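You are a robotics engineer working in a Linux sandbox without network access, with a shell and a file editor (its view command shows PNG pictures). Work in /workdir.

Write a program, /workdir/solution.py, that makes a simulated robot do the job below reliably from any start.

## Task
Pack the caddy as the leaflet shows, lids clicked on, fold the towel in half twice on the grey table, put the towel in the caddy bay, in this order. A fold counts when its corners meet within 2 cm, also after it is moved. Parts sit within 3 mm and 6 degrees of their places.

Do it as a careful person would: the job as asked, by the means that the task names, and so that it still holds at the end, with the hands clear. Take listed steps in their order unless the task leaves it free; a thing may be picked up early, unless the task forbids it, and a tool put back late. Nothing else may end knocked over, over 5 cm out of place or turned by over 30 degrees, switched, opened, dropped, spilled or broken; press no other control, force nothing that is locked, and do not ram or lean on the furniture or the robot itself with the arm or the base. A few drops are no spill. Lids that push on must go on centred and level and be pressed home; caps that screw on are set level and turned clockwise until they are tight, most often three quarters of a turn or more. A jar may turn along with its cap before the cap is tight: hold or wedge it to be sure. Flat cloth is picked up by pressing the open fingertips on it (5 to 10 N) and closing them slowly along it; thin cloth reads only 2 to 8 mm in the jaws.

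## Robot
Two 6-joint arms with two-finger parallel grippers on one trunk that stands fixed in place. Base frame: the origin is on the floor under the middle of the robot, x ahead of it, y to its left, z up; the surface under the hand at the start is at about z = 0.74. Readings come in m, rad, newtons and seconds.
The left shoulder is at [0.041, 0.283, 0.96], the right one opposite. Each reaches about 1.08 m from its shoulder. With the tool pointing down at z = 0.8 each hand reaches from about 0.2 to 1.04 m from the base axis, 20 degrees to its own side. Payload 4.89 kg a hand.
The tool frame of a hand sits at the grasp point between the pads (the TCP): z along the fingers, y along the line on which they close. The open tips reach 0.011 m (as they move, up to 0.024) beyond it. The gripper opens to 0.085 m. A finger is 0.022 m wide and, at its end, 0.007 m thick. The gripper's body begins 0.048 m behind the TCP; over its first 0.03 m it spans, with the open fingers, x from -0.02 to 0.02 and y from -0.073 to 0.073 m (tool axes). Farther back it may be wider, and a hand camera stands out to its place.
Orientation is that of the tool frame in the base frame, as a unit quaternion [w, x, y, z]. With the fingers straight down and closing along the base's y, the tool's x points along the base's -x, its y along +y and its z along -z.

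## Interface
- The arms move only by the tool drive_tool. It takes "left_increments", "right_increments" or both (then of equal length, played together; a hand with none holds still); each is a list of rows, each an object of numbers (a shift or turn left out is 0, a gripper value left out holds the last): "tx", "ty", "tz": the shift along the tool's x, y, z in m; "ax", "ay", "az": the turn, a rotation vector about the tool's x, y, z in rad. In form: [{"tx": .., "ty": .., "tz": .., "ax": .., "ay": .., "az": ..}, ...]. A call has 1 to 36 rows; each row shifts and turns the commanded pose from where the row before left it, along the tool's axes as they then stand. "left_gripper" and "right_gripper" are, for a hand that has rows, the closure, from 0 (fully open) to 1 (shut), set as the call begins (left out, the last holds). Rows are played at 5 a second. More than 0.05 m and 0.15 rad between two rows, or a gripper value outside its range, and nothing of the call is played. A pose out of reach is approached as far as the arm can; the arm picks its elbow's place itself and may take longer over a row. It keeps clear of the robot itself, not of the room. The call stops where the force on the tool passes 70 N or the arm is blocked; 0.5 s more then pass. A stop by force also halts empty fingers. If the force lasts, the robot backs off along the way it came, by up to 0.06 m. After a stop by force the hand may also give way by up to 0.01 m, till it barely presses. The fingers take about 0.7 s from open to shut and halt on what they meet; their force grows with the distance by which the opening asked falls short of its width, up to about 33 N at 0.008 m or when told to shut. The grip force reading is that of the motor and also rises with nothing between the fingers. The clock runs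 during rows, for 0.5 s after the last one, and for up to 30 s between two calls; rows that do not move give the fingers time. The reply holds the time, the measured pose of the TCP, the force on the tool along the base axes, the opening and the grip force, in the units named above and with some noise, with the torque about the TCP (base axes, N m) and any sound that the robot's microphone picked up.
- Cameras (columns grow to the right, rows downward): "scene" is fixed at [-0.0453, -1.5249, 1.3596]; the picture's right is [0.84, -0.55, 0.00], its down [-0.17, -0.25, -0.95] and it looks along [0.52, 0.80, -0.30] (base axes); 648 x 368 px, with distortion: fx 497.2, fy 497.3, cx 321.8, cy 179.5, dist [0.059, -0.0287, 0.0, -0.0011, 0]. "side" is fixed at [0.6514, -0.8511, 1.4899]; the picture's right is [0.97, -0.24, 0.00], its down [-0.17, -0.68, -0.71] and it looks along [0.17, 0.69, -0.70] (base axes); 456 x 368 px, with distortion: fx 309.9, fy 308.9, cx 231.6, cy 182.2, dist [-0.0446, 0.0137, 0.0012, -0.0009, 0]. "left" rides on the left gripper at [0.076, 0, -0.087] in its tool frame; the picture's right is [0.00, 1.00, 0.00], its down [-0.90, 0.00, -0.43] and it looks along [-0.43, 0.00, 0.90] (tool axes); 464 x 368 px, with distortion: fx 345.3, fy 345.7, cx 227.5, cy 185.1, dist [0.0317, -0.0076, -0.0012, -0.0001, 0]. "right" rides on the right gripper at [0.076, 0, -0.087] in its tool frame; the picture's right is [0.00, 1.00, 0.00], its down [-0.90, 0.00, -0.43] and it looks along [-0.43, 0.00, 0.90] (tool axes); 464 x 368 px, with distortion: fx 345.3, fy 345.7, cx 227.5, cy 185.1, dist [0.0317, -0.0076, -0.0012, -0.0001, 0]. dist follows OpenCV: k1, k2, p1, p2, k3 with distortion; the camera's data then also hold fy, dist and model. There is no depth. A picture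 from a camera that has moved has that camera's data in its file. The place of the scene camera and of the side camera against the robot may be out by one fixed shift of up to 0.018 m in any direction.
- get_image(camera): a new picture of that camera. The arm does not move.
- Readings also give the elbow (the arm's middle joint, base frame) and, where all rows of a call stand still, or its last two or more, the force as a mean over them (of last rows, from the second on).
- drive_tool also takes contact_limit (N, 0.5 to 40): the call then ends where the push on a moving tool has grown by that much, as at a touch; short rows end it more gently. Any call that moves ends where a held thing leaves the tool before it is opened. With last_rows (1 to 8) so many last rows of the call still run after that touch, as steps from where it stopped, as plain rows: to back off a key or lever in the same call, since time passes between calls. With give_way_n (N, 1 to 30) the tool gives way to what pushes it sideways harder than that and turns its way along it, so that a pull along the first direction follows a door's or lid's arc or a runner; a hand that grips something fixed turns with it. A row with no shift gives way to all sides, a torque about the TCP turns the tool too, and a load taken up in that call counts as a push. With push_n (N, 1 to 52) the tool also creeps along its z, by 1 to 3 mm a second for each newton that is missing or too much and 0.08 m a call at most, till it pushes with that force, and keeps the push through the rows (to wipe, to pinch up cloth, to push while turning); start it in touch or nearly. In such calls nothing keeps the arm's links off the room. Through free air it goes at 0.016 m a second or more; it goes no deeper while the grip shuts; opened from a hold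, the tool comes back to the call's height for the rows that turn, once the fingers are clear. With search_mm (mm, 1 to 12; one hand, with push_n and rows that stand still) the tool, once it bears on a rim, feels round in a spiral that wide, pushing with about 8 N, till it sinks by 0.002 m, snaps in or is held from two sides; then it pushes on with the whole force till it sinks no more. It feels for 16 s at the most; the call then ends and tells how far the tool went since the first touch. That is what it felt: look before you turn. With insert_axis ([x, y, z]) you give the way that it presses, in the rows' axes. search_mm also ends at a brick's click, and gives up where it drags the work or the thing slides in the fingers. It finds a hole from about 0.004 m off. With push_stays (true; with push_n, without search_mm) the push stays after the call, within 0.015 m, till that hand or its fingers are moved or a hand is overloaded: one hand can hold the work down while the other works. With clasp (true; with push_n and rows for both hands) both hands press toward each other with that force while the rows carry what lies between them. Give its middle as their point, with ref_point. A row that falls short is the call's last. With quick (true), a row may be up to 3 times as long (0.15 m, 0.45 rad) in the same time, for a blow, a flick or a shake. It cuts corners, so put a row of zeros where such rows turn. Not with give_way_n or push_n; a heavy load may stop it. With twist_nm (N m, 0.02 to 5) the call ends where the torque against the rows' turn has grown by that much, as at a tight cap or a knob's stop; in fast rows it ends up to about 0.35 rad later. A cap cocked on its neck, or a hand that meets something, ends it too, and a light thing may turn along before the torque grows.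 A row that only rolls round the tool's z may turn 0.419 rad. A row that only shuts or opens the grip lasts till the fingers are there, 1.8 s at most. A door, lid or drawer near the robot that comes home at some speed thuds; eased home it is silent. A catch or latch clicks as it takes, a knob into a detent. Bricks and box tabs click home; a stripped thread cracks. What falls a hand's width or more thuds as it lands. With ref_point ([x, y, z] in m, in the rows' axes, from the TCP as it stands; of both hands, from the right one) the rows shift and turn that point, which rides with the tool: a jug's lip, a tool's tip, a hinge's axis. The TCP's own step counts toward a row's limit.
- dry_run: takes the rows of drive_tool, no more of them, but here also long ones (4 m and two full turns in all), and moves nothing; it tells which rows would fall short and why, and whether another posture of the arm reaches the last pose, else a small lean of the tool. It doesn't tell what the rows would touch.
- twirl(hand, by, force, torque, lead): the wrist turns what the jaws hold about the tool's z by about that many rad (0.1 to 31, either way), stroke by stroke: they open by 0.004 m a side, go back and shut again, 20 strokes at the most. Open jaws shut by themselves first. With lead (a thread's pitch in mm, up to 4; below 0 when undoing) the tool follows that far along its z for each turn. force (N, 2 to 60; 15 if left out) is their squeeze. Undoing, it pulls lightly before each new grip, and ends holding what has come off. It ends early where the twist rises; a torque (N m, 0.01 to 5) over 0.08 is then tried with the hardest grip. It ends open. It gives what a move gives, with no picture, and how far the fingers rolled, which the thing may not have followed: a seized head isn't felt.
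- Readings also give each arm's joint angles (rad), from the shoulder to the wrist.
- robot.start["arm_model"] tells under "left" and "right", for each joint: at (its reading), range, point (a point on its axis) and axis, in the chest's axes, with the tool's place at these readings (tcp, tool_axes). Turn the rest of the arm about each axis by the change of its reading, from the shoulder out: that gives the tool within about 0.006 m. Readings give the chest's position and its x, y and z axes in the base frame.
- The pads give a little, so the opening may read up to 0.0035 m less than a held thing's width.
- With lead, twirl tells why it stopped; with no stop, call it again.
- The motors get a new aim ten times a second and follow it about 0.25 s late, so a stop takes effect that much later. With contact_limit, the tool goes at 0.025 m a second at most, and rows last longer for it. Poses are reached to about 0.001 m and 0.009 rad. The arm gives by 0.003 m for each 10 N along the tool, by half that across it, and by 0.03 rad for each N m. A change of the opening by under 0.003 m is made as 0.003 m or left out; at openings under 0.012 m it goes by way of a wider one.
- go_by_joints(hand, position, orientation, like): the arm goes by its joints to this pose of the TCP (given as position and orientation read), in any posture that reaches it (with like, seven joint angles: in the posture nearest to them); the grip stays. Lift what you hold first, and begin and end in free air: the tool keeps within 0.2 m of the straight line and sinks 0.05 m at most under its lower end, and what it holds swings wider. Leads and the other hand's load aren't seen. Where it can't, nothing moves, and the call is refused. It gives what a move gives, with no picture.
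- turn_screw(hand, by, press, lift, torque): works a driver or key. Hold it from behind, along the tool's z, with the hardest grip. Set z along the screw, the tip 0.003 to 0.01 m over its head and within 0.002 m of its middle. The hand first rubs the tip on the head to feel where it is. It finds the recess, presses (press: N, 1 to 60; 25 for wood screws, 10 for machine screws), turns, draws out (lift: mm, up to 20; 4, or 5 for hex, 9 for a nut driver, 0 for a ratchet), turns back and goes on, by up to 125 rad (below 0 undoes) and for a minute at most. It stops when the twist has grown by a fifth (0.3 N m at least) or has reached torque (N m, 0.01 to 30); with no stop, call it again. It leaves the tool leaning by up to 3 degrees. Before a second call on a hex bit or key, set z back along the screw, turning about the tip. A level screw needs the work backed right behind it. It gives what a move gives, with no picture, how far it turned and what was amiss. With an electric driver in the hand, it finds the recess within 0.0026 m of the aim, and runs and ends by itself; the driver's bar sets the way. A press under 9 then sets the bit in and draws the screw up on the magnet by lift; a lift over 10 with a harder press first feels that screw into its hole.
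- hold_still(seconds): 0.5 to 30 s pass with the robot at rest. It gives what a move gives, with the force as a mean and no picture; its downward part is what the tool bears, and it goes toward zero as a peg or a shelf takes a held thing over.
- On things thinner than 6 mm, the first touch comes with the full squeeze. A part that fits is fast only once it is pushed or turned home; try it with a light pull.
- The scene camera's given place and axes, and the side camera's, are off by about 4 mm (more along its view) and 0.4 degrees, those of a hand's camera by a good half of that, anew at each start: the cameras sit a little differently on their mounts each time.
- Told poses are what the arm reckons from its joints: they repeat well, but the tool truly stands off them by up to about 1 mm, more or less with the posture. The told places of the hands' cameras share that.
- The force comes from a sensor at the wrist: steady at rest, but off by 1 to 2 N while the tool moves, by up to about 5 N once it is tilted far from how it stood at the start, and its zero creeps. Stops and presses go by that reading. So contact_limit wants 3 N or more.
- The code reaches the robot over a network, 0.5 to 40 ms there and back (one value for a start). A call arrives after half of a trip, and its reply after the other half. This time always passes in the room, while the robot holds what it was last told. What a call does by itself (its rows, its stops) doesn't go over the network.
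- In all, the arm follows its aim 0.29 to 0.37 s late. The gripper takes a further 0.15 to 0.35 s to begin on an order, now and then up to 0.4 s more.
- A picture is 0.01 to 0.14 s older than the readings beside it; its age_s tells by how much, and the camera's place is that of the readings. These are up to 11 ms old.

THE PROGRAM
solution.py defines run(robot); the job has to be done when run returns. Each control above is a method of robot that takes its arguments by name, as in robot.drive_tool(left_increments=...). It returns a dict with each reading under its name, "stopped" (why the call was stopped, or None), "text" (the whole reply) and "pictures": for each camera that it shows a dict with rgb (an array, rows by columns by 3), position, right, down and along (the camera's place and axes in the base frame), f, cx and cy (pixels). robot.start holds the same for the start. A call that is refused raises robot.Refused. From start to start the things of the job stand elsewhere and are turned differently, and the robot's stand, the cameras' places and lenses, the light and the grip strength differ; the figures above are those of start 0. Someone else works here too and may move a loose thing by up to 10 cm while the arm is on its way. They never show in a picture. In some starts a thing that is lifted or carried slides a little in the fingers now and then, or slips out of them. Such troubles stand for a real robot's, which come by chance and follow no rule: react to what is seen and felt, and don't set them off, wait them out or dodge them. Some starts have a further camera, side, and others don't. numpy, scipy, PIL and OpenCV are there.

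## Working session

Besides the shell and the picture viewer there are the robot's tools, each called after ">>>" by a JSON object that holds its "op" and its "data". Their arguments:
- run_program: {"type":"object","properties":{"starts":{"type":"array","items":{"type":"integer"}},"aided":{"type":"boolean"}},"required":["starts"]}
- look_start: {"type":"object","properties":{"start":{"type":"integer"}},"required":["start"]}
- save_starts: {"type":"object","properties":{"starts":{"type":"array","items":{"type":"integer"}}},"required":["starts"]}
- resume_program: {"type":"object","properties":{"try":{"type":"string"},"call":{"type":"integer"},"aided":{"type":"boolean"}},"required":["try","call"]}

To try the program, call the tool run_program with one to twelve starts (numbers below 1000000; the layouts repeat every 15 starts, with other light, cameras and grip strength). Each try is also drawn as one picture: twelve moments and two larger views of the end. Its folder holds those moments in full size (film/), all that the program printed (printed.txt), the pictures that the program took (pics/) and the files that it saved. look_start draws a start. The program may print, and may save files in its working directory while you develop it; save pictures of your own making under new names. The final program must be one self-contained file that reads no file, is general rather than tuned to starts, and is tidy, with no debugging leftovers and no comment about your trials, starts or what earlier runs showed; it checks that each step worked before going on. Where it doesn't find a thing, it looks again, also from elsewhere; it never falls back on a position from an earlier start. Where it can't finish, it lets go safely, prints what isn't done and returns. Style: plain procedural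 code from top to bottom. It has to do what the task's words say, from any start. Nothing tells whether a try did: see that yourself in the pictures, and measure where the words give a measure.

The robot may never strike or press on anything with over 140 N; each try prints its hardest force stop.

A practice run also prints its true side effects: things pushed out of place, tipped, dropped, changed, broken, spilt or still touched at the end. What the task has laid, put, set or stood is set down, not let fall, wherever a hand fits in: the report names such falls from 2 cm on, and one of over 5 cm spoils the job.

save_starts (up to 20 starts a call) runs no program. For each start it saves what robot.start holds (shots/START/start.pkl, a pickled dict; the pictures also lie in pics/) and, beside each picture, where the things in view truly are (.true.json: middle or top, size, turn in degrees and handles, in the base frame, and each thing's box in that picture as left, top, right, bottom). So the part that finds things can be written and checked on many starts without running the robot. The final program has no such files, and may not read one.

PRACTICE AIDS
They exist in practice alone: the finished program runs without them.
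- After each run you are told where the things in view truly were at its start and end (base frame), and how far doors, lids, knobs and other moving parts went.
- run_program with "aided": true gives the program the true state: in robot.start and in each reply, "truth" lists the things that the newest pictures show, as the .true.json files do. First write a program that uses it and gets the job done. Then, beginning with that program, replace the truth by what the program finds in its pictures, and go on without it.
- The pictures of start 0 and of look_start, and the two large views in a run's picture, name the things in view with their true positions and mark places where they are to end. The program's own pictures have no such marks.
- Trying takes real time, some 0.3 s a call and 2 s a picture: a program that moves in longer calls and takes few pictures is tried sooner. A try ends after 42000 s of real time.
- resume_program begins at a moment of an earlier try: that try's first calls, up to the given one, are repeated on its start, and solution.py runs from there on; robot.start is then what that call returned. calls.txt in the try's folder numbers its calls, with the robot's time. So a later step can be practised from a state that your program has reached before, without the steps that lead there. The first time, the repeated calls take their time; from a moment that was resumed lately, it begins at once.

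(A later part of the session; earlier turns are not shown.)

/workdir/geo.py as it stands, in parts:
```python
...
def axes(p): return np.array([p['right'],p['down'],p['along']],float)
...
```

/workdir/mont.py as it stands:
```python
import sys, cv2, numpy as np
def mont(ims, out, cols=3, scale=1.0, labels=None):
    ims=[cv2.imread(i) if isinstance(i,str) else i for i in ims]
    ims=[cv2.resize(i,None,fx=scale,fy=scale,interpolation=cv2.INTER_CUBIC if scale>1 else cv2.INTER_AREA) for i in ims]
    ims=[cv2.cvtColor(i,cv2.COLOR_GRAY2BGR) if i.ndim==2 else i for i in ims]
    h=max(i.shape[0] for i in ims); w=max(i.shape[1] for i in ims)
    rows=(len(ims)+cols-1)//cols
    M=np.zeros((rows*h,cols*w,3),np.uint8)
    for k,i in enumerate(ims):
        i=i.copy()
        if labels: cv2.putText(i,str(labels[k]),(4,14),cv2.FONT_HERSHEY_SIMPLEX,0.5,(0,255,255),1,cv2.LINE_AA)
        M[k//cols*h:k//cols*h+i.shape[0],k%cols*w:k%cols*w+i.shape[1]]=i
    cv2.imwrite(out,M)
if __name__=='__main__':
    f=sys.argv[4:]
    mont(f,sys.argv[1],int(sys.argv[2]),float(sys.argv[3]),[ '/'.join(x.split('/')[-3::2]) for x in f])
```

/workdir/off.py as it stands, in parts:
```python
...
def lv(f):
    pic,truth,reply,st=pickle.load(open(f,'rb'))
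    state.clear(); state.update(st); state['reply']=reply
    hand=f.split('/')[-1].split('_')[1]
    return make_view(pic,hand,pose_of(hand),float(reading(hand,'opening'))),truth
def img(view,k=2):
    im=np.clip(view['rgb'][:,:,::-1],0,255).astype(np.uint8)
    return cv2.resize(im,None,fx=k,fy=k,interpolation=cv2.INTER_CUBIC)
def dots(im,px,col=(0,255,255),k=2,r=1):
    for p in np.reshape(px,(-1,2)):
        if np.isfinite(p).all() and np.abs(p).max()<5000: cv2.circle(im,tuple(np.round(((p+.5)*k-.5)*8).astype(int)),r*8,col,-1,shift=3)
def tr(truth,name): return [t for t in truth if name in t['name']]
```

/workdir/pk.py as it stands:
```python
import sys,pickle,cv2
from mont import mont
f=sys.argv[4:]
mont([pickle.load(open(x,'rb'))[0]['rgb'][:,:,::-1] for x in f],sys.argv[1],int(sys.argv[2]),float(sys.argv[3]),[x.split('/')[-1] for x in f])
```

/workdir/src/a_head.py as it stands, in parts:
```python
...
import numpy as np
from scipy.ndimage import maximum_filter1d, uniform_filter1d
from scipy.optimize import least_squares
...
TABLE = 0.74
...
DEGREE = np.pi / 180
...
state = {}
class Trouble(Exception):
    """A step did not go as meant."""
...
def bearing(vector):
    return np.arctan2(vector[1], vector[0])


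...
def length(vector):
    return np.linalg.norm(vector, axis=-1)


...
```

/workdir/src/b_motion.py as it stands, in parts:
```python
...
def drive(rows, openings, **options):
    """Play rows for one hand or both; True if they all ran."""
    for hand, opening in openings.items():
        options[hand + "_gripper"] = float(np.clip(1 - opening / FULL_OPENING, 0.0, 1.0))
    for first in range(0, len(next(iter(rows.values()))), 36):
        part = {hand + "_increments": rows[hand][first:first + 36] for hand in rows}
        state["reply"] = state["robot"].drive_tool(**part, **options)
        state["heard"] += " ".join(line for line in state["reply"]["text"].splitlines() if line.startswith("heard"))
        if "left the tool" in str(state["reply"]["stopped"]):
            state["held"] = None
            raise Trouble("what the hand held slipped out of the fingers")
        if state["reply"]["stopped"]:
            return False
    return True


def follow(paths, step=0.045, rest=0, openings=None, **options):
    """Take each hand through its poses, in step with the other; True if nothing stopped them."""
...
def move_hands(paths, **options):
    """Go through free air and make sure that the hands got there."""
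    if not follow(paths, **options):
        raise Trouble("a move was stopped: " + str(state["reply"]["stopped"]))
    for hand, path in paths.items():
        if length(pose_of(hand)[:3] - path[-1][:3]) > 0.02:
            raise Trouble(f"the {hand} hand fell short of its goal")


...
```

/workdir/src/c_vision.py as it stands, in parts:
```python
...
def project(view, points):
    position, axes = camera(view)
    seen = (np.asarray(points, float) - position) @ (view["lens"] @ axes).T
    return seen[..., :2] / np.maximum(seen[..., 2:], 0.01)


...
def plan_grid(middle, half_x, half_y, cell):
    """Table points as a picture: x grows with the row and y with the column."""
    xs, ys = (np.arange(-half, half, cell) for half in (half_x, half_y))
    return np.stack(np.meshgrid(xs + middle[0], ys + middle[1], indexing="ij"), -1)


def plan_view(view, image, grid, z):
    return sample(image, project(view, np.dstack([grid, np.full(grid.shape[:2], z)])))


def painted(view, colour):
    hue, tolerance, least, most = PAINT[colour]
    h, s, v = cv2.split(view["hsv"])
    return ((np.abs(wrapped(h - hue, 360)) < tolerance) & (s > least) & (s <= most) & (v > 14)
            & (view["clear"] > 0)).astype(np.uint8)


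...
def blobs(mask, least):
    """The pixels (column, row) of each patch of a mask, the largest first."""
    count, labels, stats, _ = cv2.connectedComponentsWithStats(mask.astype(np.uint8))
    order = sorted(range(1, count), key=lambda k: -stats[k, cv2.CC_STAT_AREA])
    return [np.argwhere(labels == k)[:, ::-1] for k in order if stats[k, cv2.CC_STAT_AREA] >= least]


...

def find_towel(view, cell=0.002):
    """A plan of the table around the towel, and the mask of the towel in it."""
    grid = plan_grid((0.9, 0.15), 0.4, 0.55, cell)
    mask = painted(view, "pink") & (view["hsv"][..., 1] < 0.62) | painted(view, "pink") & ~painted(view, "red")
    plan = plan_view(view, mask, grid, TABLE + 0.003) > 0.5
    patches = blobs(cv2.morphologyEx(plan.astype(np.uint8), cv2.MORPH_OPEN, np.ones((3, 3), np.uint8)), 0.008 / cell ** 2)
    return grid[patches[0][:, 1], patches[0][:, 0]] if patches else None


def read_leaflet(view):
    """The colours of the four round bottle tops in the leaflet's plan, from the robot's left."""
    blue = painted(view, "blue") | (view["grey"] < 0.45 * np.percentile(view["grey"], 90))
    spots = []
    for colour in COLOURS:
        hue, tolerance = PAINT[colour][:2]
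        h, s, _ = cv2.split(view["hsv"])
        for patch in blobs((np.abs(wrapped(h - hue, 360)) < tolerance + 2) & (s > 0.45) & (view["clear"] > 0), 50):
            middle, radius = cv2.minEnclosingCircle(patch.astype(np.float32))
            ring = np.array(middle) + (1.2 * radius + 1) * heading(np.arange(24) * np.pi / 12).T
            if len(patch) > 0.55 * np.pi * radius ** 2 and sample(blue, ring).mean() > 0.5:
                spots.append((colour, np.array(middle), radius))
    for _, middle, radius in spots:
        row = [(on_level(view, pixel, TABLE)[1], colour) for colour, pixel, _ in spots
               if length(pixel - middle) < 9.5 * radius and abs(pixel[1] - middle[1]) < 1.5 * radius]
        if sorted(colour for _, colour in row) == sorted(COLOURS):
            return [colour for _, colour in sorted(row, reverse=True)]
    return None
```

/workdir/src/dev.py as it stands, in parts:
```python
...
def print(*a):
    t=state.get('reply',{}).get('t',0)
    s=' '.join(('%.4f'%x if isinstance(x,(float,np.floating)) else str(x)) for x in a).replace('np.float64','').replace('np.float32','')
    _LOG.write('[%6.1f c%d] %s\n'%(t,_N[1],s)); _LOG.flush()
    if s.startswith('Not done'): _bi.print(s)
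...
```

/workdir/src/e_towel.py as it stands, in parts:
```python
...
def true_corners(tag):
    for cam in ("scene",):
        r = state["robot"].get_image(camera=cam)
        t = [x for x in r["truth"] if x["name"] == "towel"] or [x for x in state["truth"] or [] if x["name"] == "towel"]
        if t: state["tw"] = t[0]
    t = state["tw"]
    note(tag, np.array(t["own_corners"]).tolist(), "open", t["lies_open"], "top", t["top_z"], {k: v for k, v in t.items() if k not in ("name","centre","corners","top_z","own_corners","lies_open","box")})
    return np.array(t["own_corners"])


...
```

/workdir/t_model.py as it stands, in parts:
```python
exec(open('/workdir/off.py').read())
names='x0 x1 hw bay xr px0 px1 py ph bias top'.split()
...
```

```bash
cd /workdir; grep -h -B7 'Trying again: what the hand held' runs/007_start{4,6,11}/log.txt | cut -c1-200 | grep -v -e track -e sight | head -60; echo; grep -h -B3 -A3 'Trying again: what the hand held' runs/007_start{3,7,10}/log.txt | cut -c1-200 | head -50; grep -h -B3 -E 'fell short|missed|go into|caddy isn|stopwatch isn' runs/007_start{0,5,9,10}/log.txt | cut -c1-200; python3 pk.py v/a.png 4 0.9 runs/007_start0/{324,328,334}_left* runs/003_start1/touch.pkl runs/007_start4/{297,301,307}_left* runs/003_start1/pinched.pkl 2>&1 | tail -1
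```

```text
[ 295.7 c179] lid touch -0.0100 [ 0.3 -0.1  1.7]
[ 297.6 c180] lid push -0.0103 [-0.1 -0.5 14.8]
[ 303.9 c184] lid top 0.0023 [ 0.3 -0.2  1.9]
[ 306.9 c185]    ! wait<press_lid<click_lid ['heard: snap']
[ 306.9 c185] lid press 25 0.0006 [-2.5 -0.5 24.6]
[ 307.9 c186]    ! move<press_lid<click_lid ['stopped in row 1 (right hand): the held thing left the tool; the commanded pose is now the measured one']
[ 307.9 c186] Trying again: what the hand held slipped out of the fingers
--
[ 295.4 c177] lid touch -0.0107 [-0.3  0.   1.1]
[ 297.3 c178] lid push -0.0109 [-2.7 -0.5 15.9]
[ 302.7 c182] lid top 0.0021 [ 0.1 -0.3  0.9]
[ 305.0 c183]    ! wait<press_lid<click_lid ['heard: snap']
[ 305.0 c183] lid press 25 0.0007 [-4.2 -0.9 25.2]
[ 305.8 c184]    ! move<press_lid<click_lid ['stopped in row 1 (right hand): the held thing left the tool; the commanded pose is now the measured one']
[ 305.8 c184] Trying again: what the hand held slipped out of the fingers
--
[ 340.0 c205] lid touch -0.0107 [-0.2  0.4  1.4]
[ 341.9 c206] lid push -0.0110 [-1.1  1.4 14.3]
[ 347.2 c210] lid top 0.0018 [-0.4  0.1  0.9]
[ 350.2 c211]    ! wait<press_lid<click_lid ['heard: snap']
[ 350.2 c211] lid press 25 0.0010 [-3.7  0.5 24.9]
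[ 351.0 c212]    ! move<press_lid<click_lid ['stopped in row 1 (right hand): the held thing left the tool; the commanded pose is now the measured one']
[ 351.0 c212] Trying again: what the hand held slipped out of the fingers
--
[ 409.4 c247] lid touch -0.0102 [-0.6  0.   0.9]
[ 411.3 c248] lid push -0.0106 [-0.9  0.1 14.1]
[ 416.6 c252] lid top 0.0021 [-0.4  0.2  0.8]
[ 419.6 c253]    ! wait<press_lid<click_lid ['heard: snap']
[ 419.6 c253] lid press 25 0.0006 [-1.6 -0.2 24.8]
[ 420.4 c254]    ! move<press_lid<click_lid ['stopped in row 1 (right hand): the held thing left the tool; the commanded pose is now the measured one']
[ 420.4 c254] Trying again: what the hand held slipped out of the fingers
--
[ 328.2 c206] lid touch -0.0102 [ 0.6 -0.1  1.2]
[ 330.0 c207] lid push -0.0105 [ 1.6  0.6 14.7]
[ 335.2 c211] lid top 0.0019 [ 0.  -0.4  0.7]
[ 337.4 c212] lid press 25 0.0011 [-1.3 -0.7 24.8]
[ 340.3 c213]    ! wait<press_lid<click_lid ['heard: snap']
[ 340.3 c213] lid press 40 0.0004 [-4.9  0.1 39.2]
[ 341.3 c214]    ! move<press_lid<click_lid ['stopped in row 1 (right hand): the held thing left the tool; the commanded pose is now the measured one']
[ 341.3 c214] Trying again: what the hand held slipped out of the fingers

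[ 149.2 c91] sight ('bottle', 'orange') -> [ 0.9548 -0.202   0.    ]
[ 155.1 c94] pick ('bottle', 'orange') -> True
[ 157.6 c95]    ! move<carry<stow_bottle ['stopped in row 5 (right hand): the held thing left the tool; the commanded pose is now the measured one']
[ 157.6 c95] Trying again: what the hand held slipped out of the fingers
[ 161.4 c98] find_caddy -> [ 0.7347 -0.4497  0.0457]
[ 184.2 c111] sight ('bottle', 'green') -> [ 0.9498 -0.0673  0.    ]
[ 193.5 c117] pick ('bottle', 'green') -> True
--
[  22.3 c17] read_leaflet -> ['red', 'yellow', 'green', 'orange']
[  26.3 c19] find_dividers -> [array([ 0.9633, -0.3958, -0.0047]), array([ 0.9634, -0.3598, -0.005 ]), array([ 0.9635, -0.3238, -0.0036])]
[  39.2 c27]    ! move<pick_divider<insert_divider ['stopped in row 5 (right hand): the held thing left the tool; the commanded pose is now the measured one']
[  39.2 c27] Trying again: what the hand held slipped out of the fingers
[  42.5 c30] find_caddy -> [ 0.739  -0.3599 -0.0022]
[  46.4 c32] find_dividers -> [array([ 0.9638, -0.3968, -0.0081]), array([ 0.9637, -0.3599, -0.0018]), array([ 0.9636, -0.3239, -0.0046])]
[  61.5 c42] track [ 0.0003 -0.0003 -0.0027] 59 0.9661
--
[ 333.3 c203]    ! wait<press_lid<click_lid ['heard: snap']
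[ 333.3 c203] lid press 25 0.0007 [-2.2  0.9 24.4]
[ 334.1 c204]    ! move<press_lid<click_lid ['stopped in row 1 (right hand): the held thing left the tool; the commanded pose is now the measured one']
[ 334.1 c204] Trying again: what the hand held slipped out of the fingers
[ 337.0 c207] find_caddy -> None
[ 338.6 c209] find_caddy -> [ 0.7387 -0.3615 -0.004 ]
[ 345.5 c214] sight ('lid', 'red') -> [ 0.7052 -0.1611  0.    ]
--
[ 523.6 c309] pick ('stopwatch', 'black') -> False
[ 539.3 c315] sight ('stopwatch', 'black') -> [ 0.7298 -0.347  -1.8977]
[ 549.0 c321] pick ('stopwatch', 'black') -> True
[ 554.1 c322] Trying again: what the hand held slipped out of the fingers
[ 559.2 c325] find_caddy -> None
[ 561.1 c327] find_caddy -> [ 0.7282 -0.3413 -0.0213]
[ 565.6 c331] sight ('stopwatch', 'black') -> [ 0.711  -0.4103  1.8571]
[ 330.6 c193]    ! wait<press_lid<click_lid ['heard: snap']
[ 330.6 c193] lid press 25 0.0008 [-3.9  0.7 25.4]
[ 338.7 c199] sight ('lid', 'orange') -> [ 0.7871 -0.0671  0.    ]
[ 349.9 c207] Trying again: missed the orange lid
--
[ 493.5 c289] track [-0.     -0.0006 -0.0005] 63 0.6406
[ 493.5 c289] watch in hand [-0.     -0.0005 -0.0034] 1.0000
[ 499.9 c293] watch short 0.0071 [ 0.3 -1.4 -0.8]
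[ 501.1 c294] Trying again: the stopwatch doesn't go into its pocket
--
[ 460.9 c293] sight ('stopwatch', 'black') -> [ 0.8107 -0.578  -2.8895]
[ 468.4 c299] pick ('stopwatch', 'black') -> True
[ 474.9 c301] track [-0.0011  0.0007  0.0076] 49 0.0000
[ 474.9 c301] Trying again: the caddy isn't where it was seen
--
[ 500.9 c318] find_caddy -> None
[ 503.4 c320] find_caddy -> [ 0.7405 -0.3108 -0.0009]
[ 509.4 c324] sight ('stopwatch', 'black') -> None
[ 509.4 c324] Trying again: the black stopwatch isn't where it was seen
--
[ 614.5 c390] hang2 [[0.871, 0.456, 0.743], [0.882, 0.298, 0.743], [0.678, 0.183, 0.743], [0.618, 0.442, 0.743]] open 0.5100 top 0.8000 {}
[ 618.2 c391] forces [([-1.0, 0.4, 0.9], 0.0), ([1.3, -1.2, -0.1], 0.0)]
[ 626.2 c400] laid2 [[0.879, 0.452, 0.743], [0.93, 0.298, 0.743], [0.678, 0.183, 0.743], [0.618, 0.443, 0.743]] open 0.5700 top 0.7950 {}
[ 630.5 c401] Not done: the left hand fell short of its goal
--
[ 476.6 c304] sight ('stopwatch', 'black') -> [ 0.8858 -0.7689  2.8635]
[ 482.4 c307] pick ('stopwatch', 'black') -> True
[ 490.0 c309] track [0. 0. 0.] 48 0.0000
[ 490.0 c309] Trying again: the caddy isn't where it was seen
--
[ 482.5 c274] lid press 25 0.0016 [-2.1 -0.5 24.2]
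[ 485.5 c275]    ! wait<press_lid<click_lid ['heard: snap']
[ 485.5 c275] lid press 40 0.0007 [-5.3  0.6 38.3]
[ 487.2 c276] Trying again: the right hand fell short of its goal
--
[ 612.0 c357] pinched [(0.0, [0.6435, 0.3903, 0.7435])]
[ 619.7 c361] hang1 [[0.842, 0.454, 0.743], [0.896, 0.293, 0.743], [0.768, 0.315, 0.782], [0.601, 0.409, 0.743]] open 0.4400 top 0.7970 {}
[ 627.4 c365] laid1 [[0.842, 0.454, 0.743], [0.896, 0.293, 0.743], [0.768, 0.315, 0.782], [0.601, 0.409, 0.743]] open 0.4400 top 0.7970 {}
[ 631.3 c366] Not done: the right hand fell short of its goal
```

View /workdir/v/a.png

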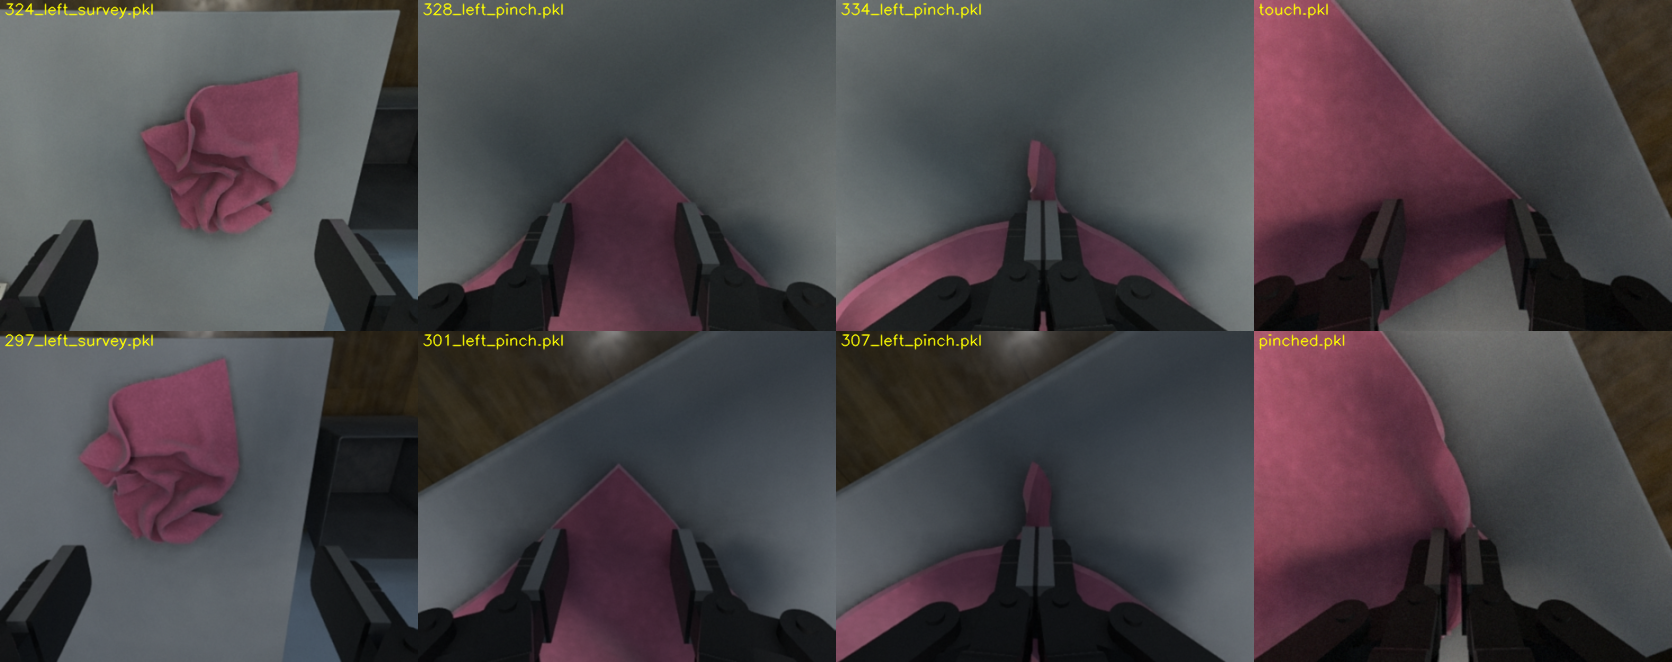

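```bash
cd /workdir; grep -n -E '^ *(27[4-7]) ' runs/007_start10/calls.txt | cut -c1-420; sed -n '326,334p' runs/007_start0/calls.txt | cut -c1-260; head -30 runs/003_start1/calls.txt | cut -c1-200; grep -n "def down" -A6 src/x_base.py; grep -E "touch|push|g0|g1" runs/003_start1/printed.txt | cut -c1-200
```

```text
274:274 482.5 s drive_tool
275:275 485.5 s drive_tool
276:276 487.2 s drive_tool
277:277 488.1 s drive_tool
326 550.2 s drive_tool
327 552.7 s drive_tool
328 552.8 s get_image
329 554.5 s drive_tool
330 556.0 s drive_tool
331 557.6 s drive_tool
332 563.5 s drive_tool
333 564.6 s drive_tool
334 564.7 s get_image
1 1.9 s drive_tool
2 1.9 s get_image
3 2.0 s get_image
4 4.8 s drive_tool
5 4.9 s get_image
6 5.9 s drive_tool
7 7.6 s drive_tool
8 9.1 s drive_tool
9 9.1 s get_image
10 10.3 s drive_tool
11 11.8 s drive_tool
12 13.3 s drive_tool
13 14.8 s drive_tool
14 16.2 s drive_tool
15 16.2 s get_image
16 17.5 s drive_tool
17 17.5 s get_image
18 19.8 s drive_tool
19 19.8 s get_image
20 22.9 s drive_tool
21 22.9 s get_image
22 22.9 s get_image
23 22.9 s get_image
24 23.0 s get_image
10:def down(yaw=0,tilt=0): return Rz(np.radians(yaw))@Ry(-np.radians(tilt))@DOWN
11-def pose(h):
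12-    r=S['r']; q=r[h+'_orientation']
13-    return np.array(r[h+'_position']), Rot.from_quat([q[1],q[2],q[3],q[0]]).as_matrix()
14-def rows(p0,R0,p1,R1,step=0.045,turn=0.14,n=None):
15-    rv=Rot.from_matrix(R0.T@R1).as_rotvec()
16-    n=n or max(1,int(np.ceil(max(np.linalg.norm(p1-p0)/step,np.linalg.norm(rv)/turn))))
touch [0.6708, 0.3309, 0.7662] F [-0.7, 0.0, 2.7] open 0.0424 gf 0.7 stop stopped in row 6 (left hand): the force on the tool changed by as much as was asked; the commanded pose now lies on the row's 
push [0.671, 0.3307, 0.7654] F [-1.7, 0.1, 7.8] open 0.0428 gf 0.7 stop None t 9.1 wall 16.0 []
snap touch wall 1.1 ['stopped', 'text', 'taken', 'truth', 'pictures']
g0.6 [0.6714, 0.3309, 0.7665] F [0.3, -0.2, 7.3] open 0.0331 gf 0.7 stop None t 10.3 wall 13.9 []
g0.7 [0.6712, 0.3311, 0.7669] F [-1.1, 0.3, 7.5] open 0.0244 gf 1.6 stop None t 11.8 wall 19.8 []
g0.8 [0.6712, 0.3311, 0.7672] F [-1.3, 0.4, 7.5] open 0.0168 gf 0.7 stop None t 13.3 wall 22.3 []
g0.9 [0.6713, 0.3308, 0.7674] F [1.0, 1.5, 6.7] open 0.0085 gf 2.7 stop None t 14.8 wall 25.1 []
g1.0 [0.6712, 0.3311, 0.7672] F [-1.6, 0.3, 7.3] open 0.0048 gf 27.5 stop None t 16.2 wall 30.5 []
```

```bash
cd /workdir; ls runs/007_start4/*.pkl | sed -n '/29[0-9]_/,$p' | xargs -n1 basename | tr '\n' ' '; python3 pk.py v/a.png 3 1.25 runs/007_start4/{335_left_survey,359_left_survey,363_left_pinch,364_right_pinch,370_left_pinch,371_right_pinch}.pkl
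```

```text
294_right_stow_watch.pkl 297_left_survey.pkl 298_scene_true_corners.pkl 301_left_pinch.pkl 307_left_pinch.pkl 310_scene_true_corners.pkl 313_right_do_towel.pkl 314_scene_true_corners.pkl 317_right_pinch.pkl 323_right_pinch.pkl 326_scene_true_corners.pkl 328_left_unpinch.pkl 329_right_unpinch.pkl 332_left_unpinch.pkl 333_right_unpinch.pkl 335_left_survey.pkl 336_scene_true_corners.pkl 339_left_pinch.pkl 340_right_pinch.pkl 346_left_pinch.pkl 347_right_pinch.pkl 350_scene_true_corners.pkl 352_left_unpinch.pkl 353_right_unpinch.pkl 356_left_unpinch.pkl 357_right_unpinch.pkl 359_left_survey.pkl 360_scene_true_corners.pkl 363_left_pinch.pkl 364_right_pinch.pkl 370_left_pinch.pkl 371_right_pinch.pkl 
```

View /workdir/v/a.png

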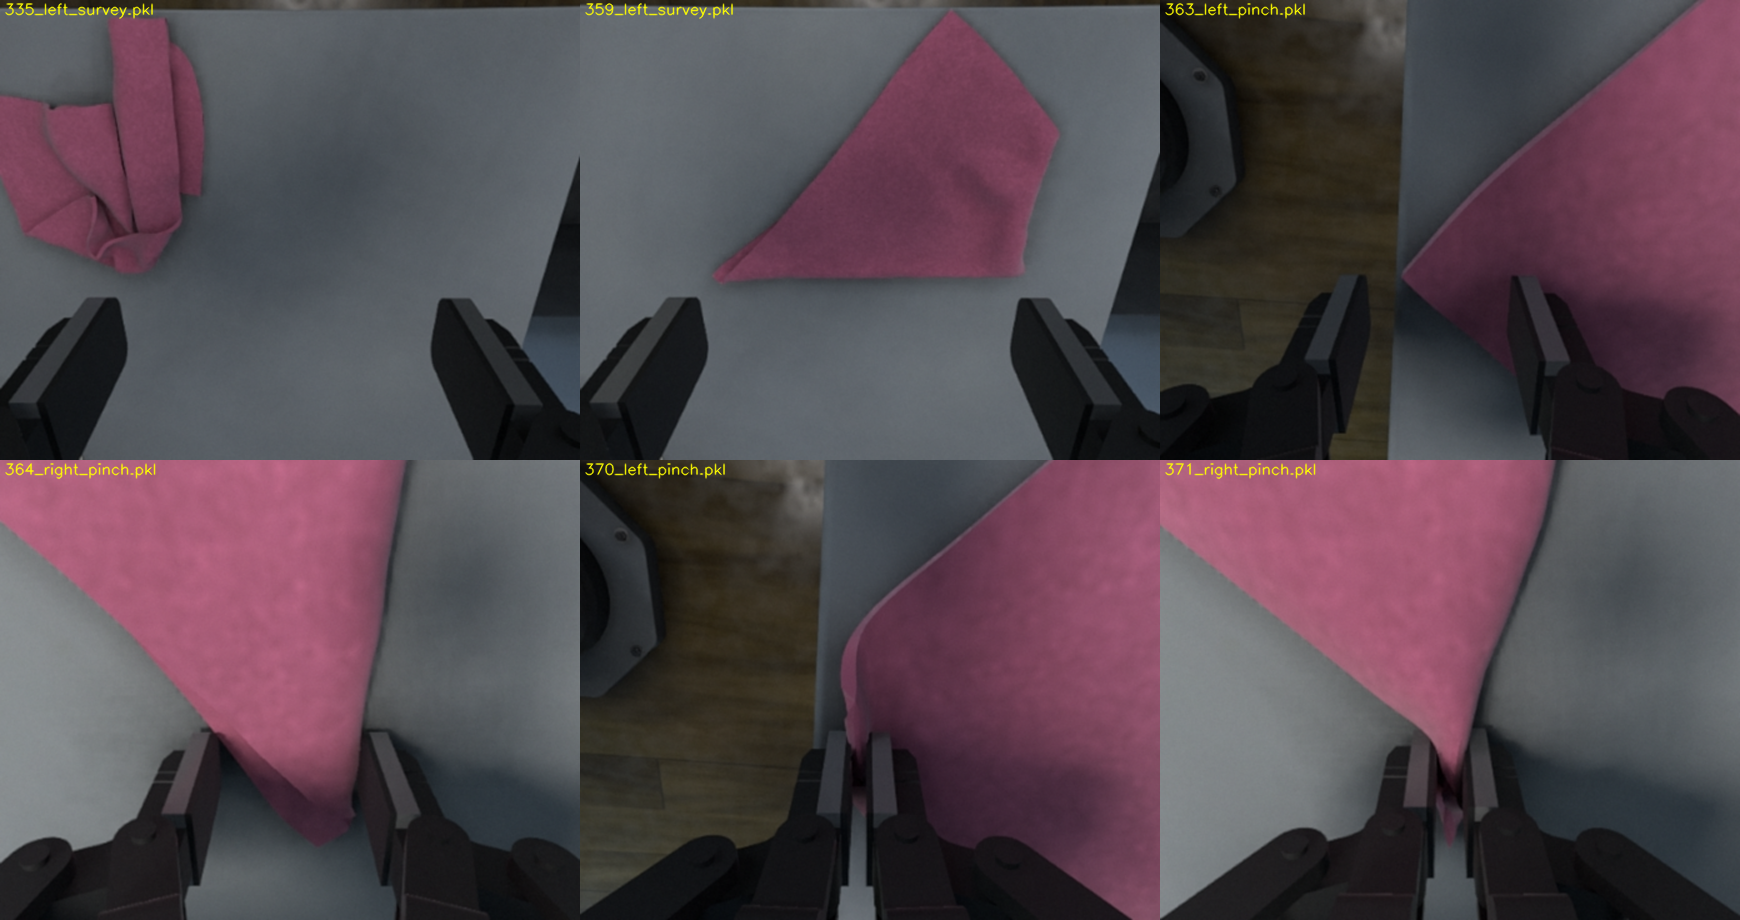

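```bash
cd /workdir; cp src/e_towel.py src_v1/e_exp1.py; python3 - <<'E'
p='/workdir/src/c_vision.py'; s=open(p).read()
a=s.index('def find_towel'); b=s.index('def read_leaflet')
s=s[:a]+'''def towel_plan(view, cell, z=TABLE + 0.005):
    """A plan of the table, and in it the mask of the towel and of what the view shows."""
    grid = plan_grid((0.8, 0.0), 0.35, 0.7, cell)
    mask = painted(view, "pink") & ((view["hsv"][..., 1] < 0.62) | (painted(view, "red") == 0))
    cloth, clear = (plan_view(view, image, grid, z) for image in (mask, view["clear"]))
    return grid, cv2.morphologyEx((cloth > 0.5).astype(np.uint8), cv2.MORPH_OPEN, np.ones((3, 3), np.uint8)), clear > 0.99


def find_towel(view, cell):
    """Points all over the towel."""
    grid, cloth, _ = towel_plan(view, cell)
    patches = blobs(cloth, 0.008 / cell ** 2)
    return grid[patches[0][:, 1], patches[0][:, 0]] if patches else None


def towel_outline(view, z=TABLE + 0.005):
    """The towel's outline, anticlockwise in steps of a millimetre, and which of its points are truly seen."""
    grid, cloth, clear = towel_plan(view, 0.001, z)
    contours = cv2.findContours(cloth, cv2.RETR_EXTERNAL, cv2.CHAIN_APPROX_NONE)[0]
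    contour = max(contours, key=cv2.contourArea, default=None)
    if contour is None or cv2.contourArea(contour) < 600:
        raise Trouble("can't see the towel")
    columns, rows = contour[:, 0].T
    points = uniform_filter1d(grid[rows, columns], 3, axis=0, mode="wrap")
    seen = cv2.erode(clear.astype(np.uint8), np.ones((7, 7), np.uint8))[rows, columns] > 0
    gone = np.concatenate([[0.0], np.cumsum(length(np.diff(points, axis=0)))])
    index = np.searchsorted(gone, np.arange(0.0, gone[-1], 0.001))
    return points[index], seen[index]


def towel_corners(points, seen, span=40):
    """The outward corners of an outline: the tip, the two edges' ways from it, its angle and its crookedness."""
    before, after = np.roll(points, span // 2, 0) - points, np.roll(points, -(span // 2), 0) - points
    angles = (bearing(before.T) - bearing(after.T)) % (2 * np.pi)
    corners = []
    for k in np.flatnonzero((angles < 135 * DEGREE) & (angles <= minimum_filter1d(angles, span, mode="wrap"))):
        sides = [np.take(np.arange(len(points)), k + way * np.arange(6, span), mode="wrap") for way in (1, -1)]
        sides = [points[side[seen[side]]] for side in sides]
        if not seen[k] or min(map(len, sides)) < 12:
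            continue
        lines = [np.linalg.svd(side - side.mean(0), full_matrices=False) for side in sides]
        ways = np.array([axes[0] * np.sign(axes[0] @ (side.mean(0) - points[k])) for side, (_, _, axes) in zip(sides, lines)])
        normals = np.array([axes[1] for _, _, axes in lines])
        tip = np.linalg.lstsq(normals, [normal @ side.mean(0) for normal, side in zip(normals, sides)], rcond=None)[0]
        corners.append({"tip": tip if length(tip - points[k]) < 0.006 else points[k], "ways": ways,
                        "angle": np.arccos(np.clip(ways[0] @ ways[1], -1, 1)), "index": k,
                        "crooked": max(spread[1] for _, spread, _ in lines) / np.sqrt(span) + length(tip - points[k]) / 5})
    return corners


'''+s[b:]
open(p,'w').write(s)
p='/workdir/src/a_head.py'; s=open(p).read()
s=s.replace('import maximum_filter1d, uniform_filter1d','import maximum_filter1d, minimum_filter1d, uniform_filter1d')
open(p,'w').write(s)
p='/workdir/src/b_motion.py'; s=open(p).read()
s=s.replace('''        if "left the tool" in str(state["reply"]["stopped"]):''','''        if state["held"] and "left the tool" in str(state["reply"]["stopped"]):''')
s=s.replace('''    if not follow(paths, **options):
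        raise Trouble("a move was stopped: " + str(state["reply"]["stopped"]))
''','''    while not follow(paths, **options):
        if "left the tool" not in state["reply"]["stopped"]:
            raise Trouble("a move was stopped: " + state["reply"]["stopped"])
''')
open(p,'w').write(s)
E
./build.sh; cat > t_c.py <<'E'
exec(open('/workdir/off.py').read())
ims=[]
for f in sorted(glob.glob('runs/007_start*/*_left_survey.pkl'))[:12]:
    v,t=lv(f); im=img(v,1); pts,seen=towel_outline(v); cs=towel_corners(pts,seen)
    oc=np.array(tr(t,'towel')[0]['own_corners'])
    for c in cs:
        P=lambda p:tuple(project(v,[*p,TABLE+.005]).astype(int))
        for w in c['ways']: cv2.line(im,P(c['tip']),P(c['tip']+.04*w),(0,255,255),1)
        cv2.putText(im,'%d %.1f'%(np.degrees(c['angle']),1000*c['crooked']),P(c['tip']),0,.4,(255,255,255))
    dots(im,project(v,oc),(0,255,0),1,2)
    c=min(cs,key=lambda c:length(c['tip']-oc[3,:2])); print(f,(c['tip']-oc[3,:2])*1000,np.cross([*c['ways'][0],0],[*c['ways'][1],0])[2])
    ims.append(im)
mont(ims,'v/a.png',4,1)
E
python3 t_c.py
```

```text
runs/007_start0/324_left_survey.pkl [-0.9755  0.5338] 0.9980366180423431
runs/007_start1/283_left_survey.pkl [-3.0504 -0.6298] 0.9988022915053073
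runs/007_start1/321_left_survey.pkl [-2.517   1.1875] 0.9999938071431657
runs/007_start10/348_left_survey.pkl [-3.3016 -2.101 ] 0.995467352292661
runs/007_start11/326_left_survey.pkl [-4.9096  0.6755] 0.9829816970310746
runs/007_start2/295_left_survey.pkl [-4.3782  0.6427] 0.9997086814135209
runs/007_start4/297_left_survey.pkl [-3.4018  2.8125] 0.9964075737661696
runs/007_start4/335_left_survey.pkl [-6.  2.] 0.6436250709543347
runs/007_start4/359_left_survey.pkl [-3.6445  2.0643] 0.9933856074698393
runs/007_start5/361_left_survey.pkl [-4.7183  2.4878] 0.9943504071964392
runs/007_start5/399_left_survey.pkl [256.3333  10.    ] 0.9969252305946291
runs/007_start6/365_left_survey.pkl [-1.3389 -0.5504] 0.9977937051887982
```

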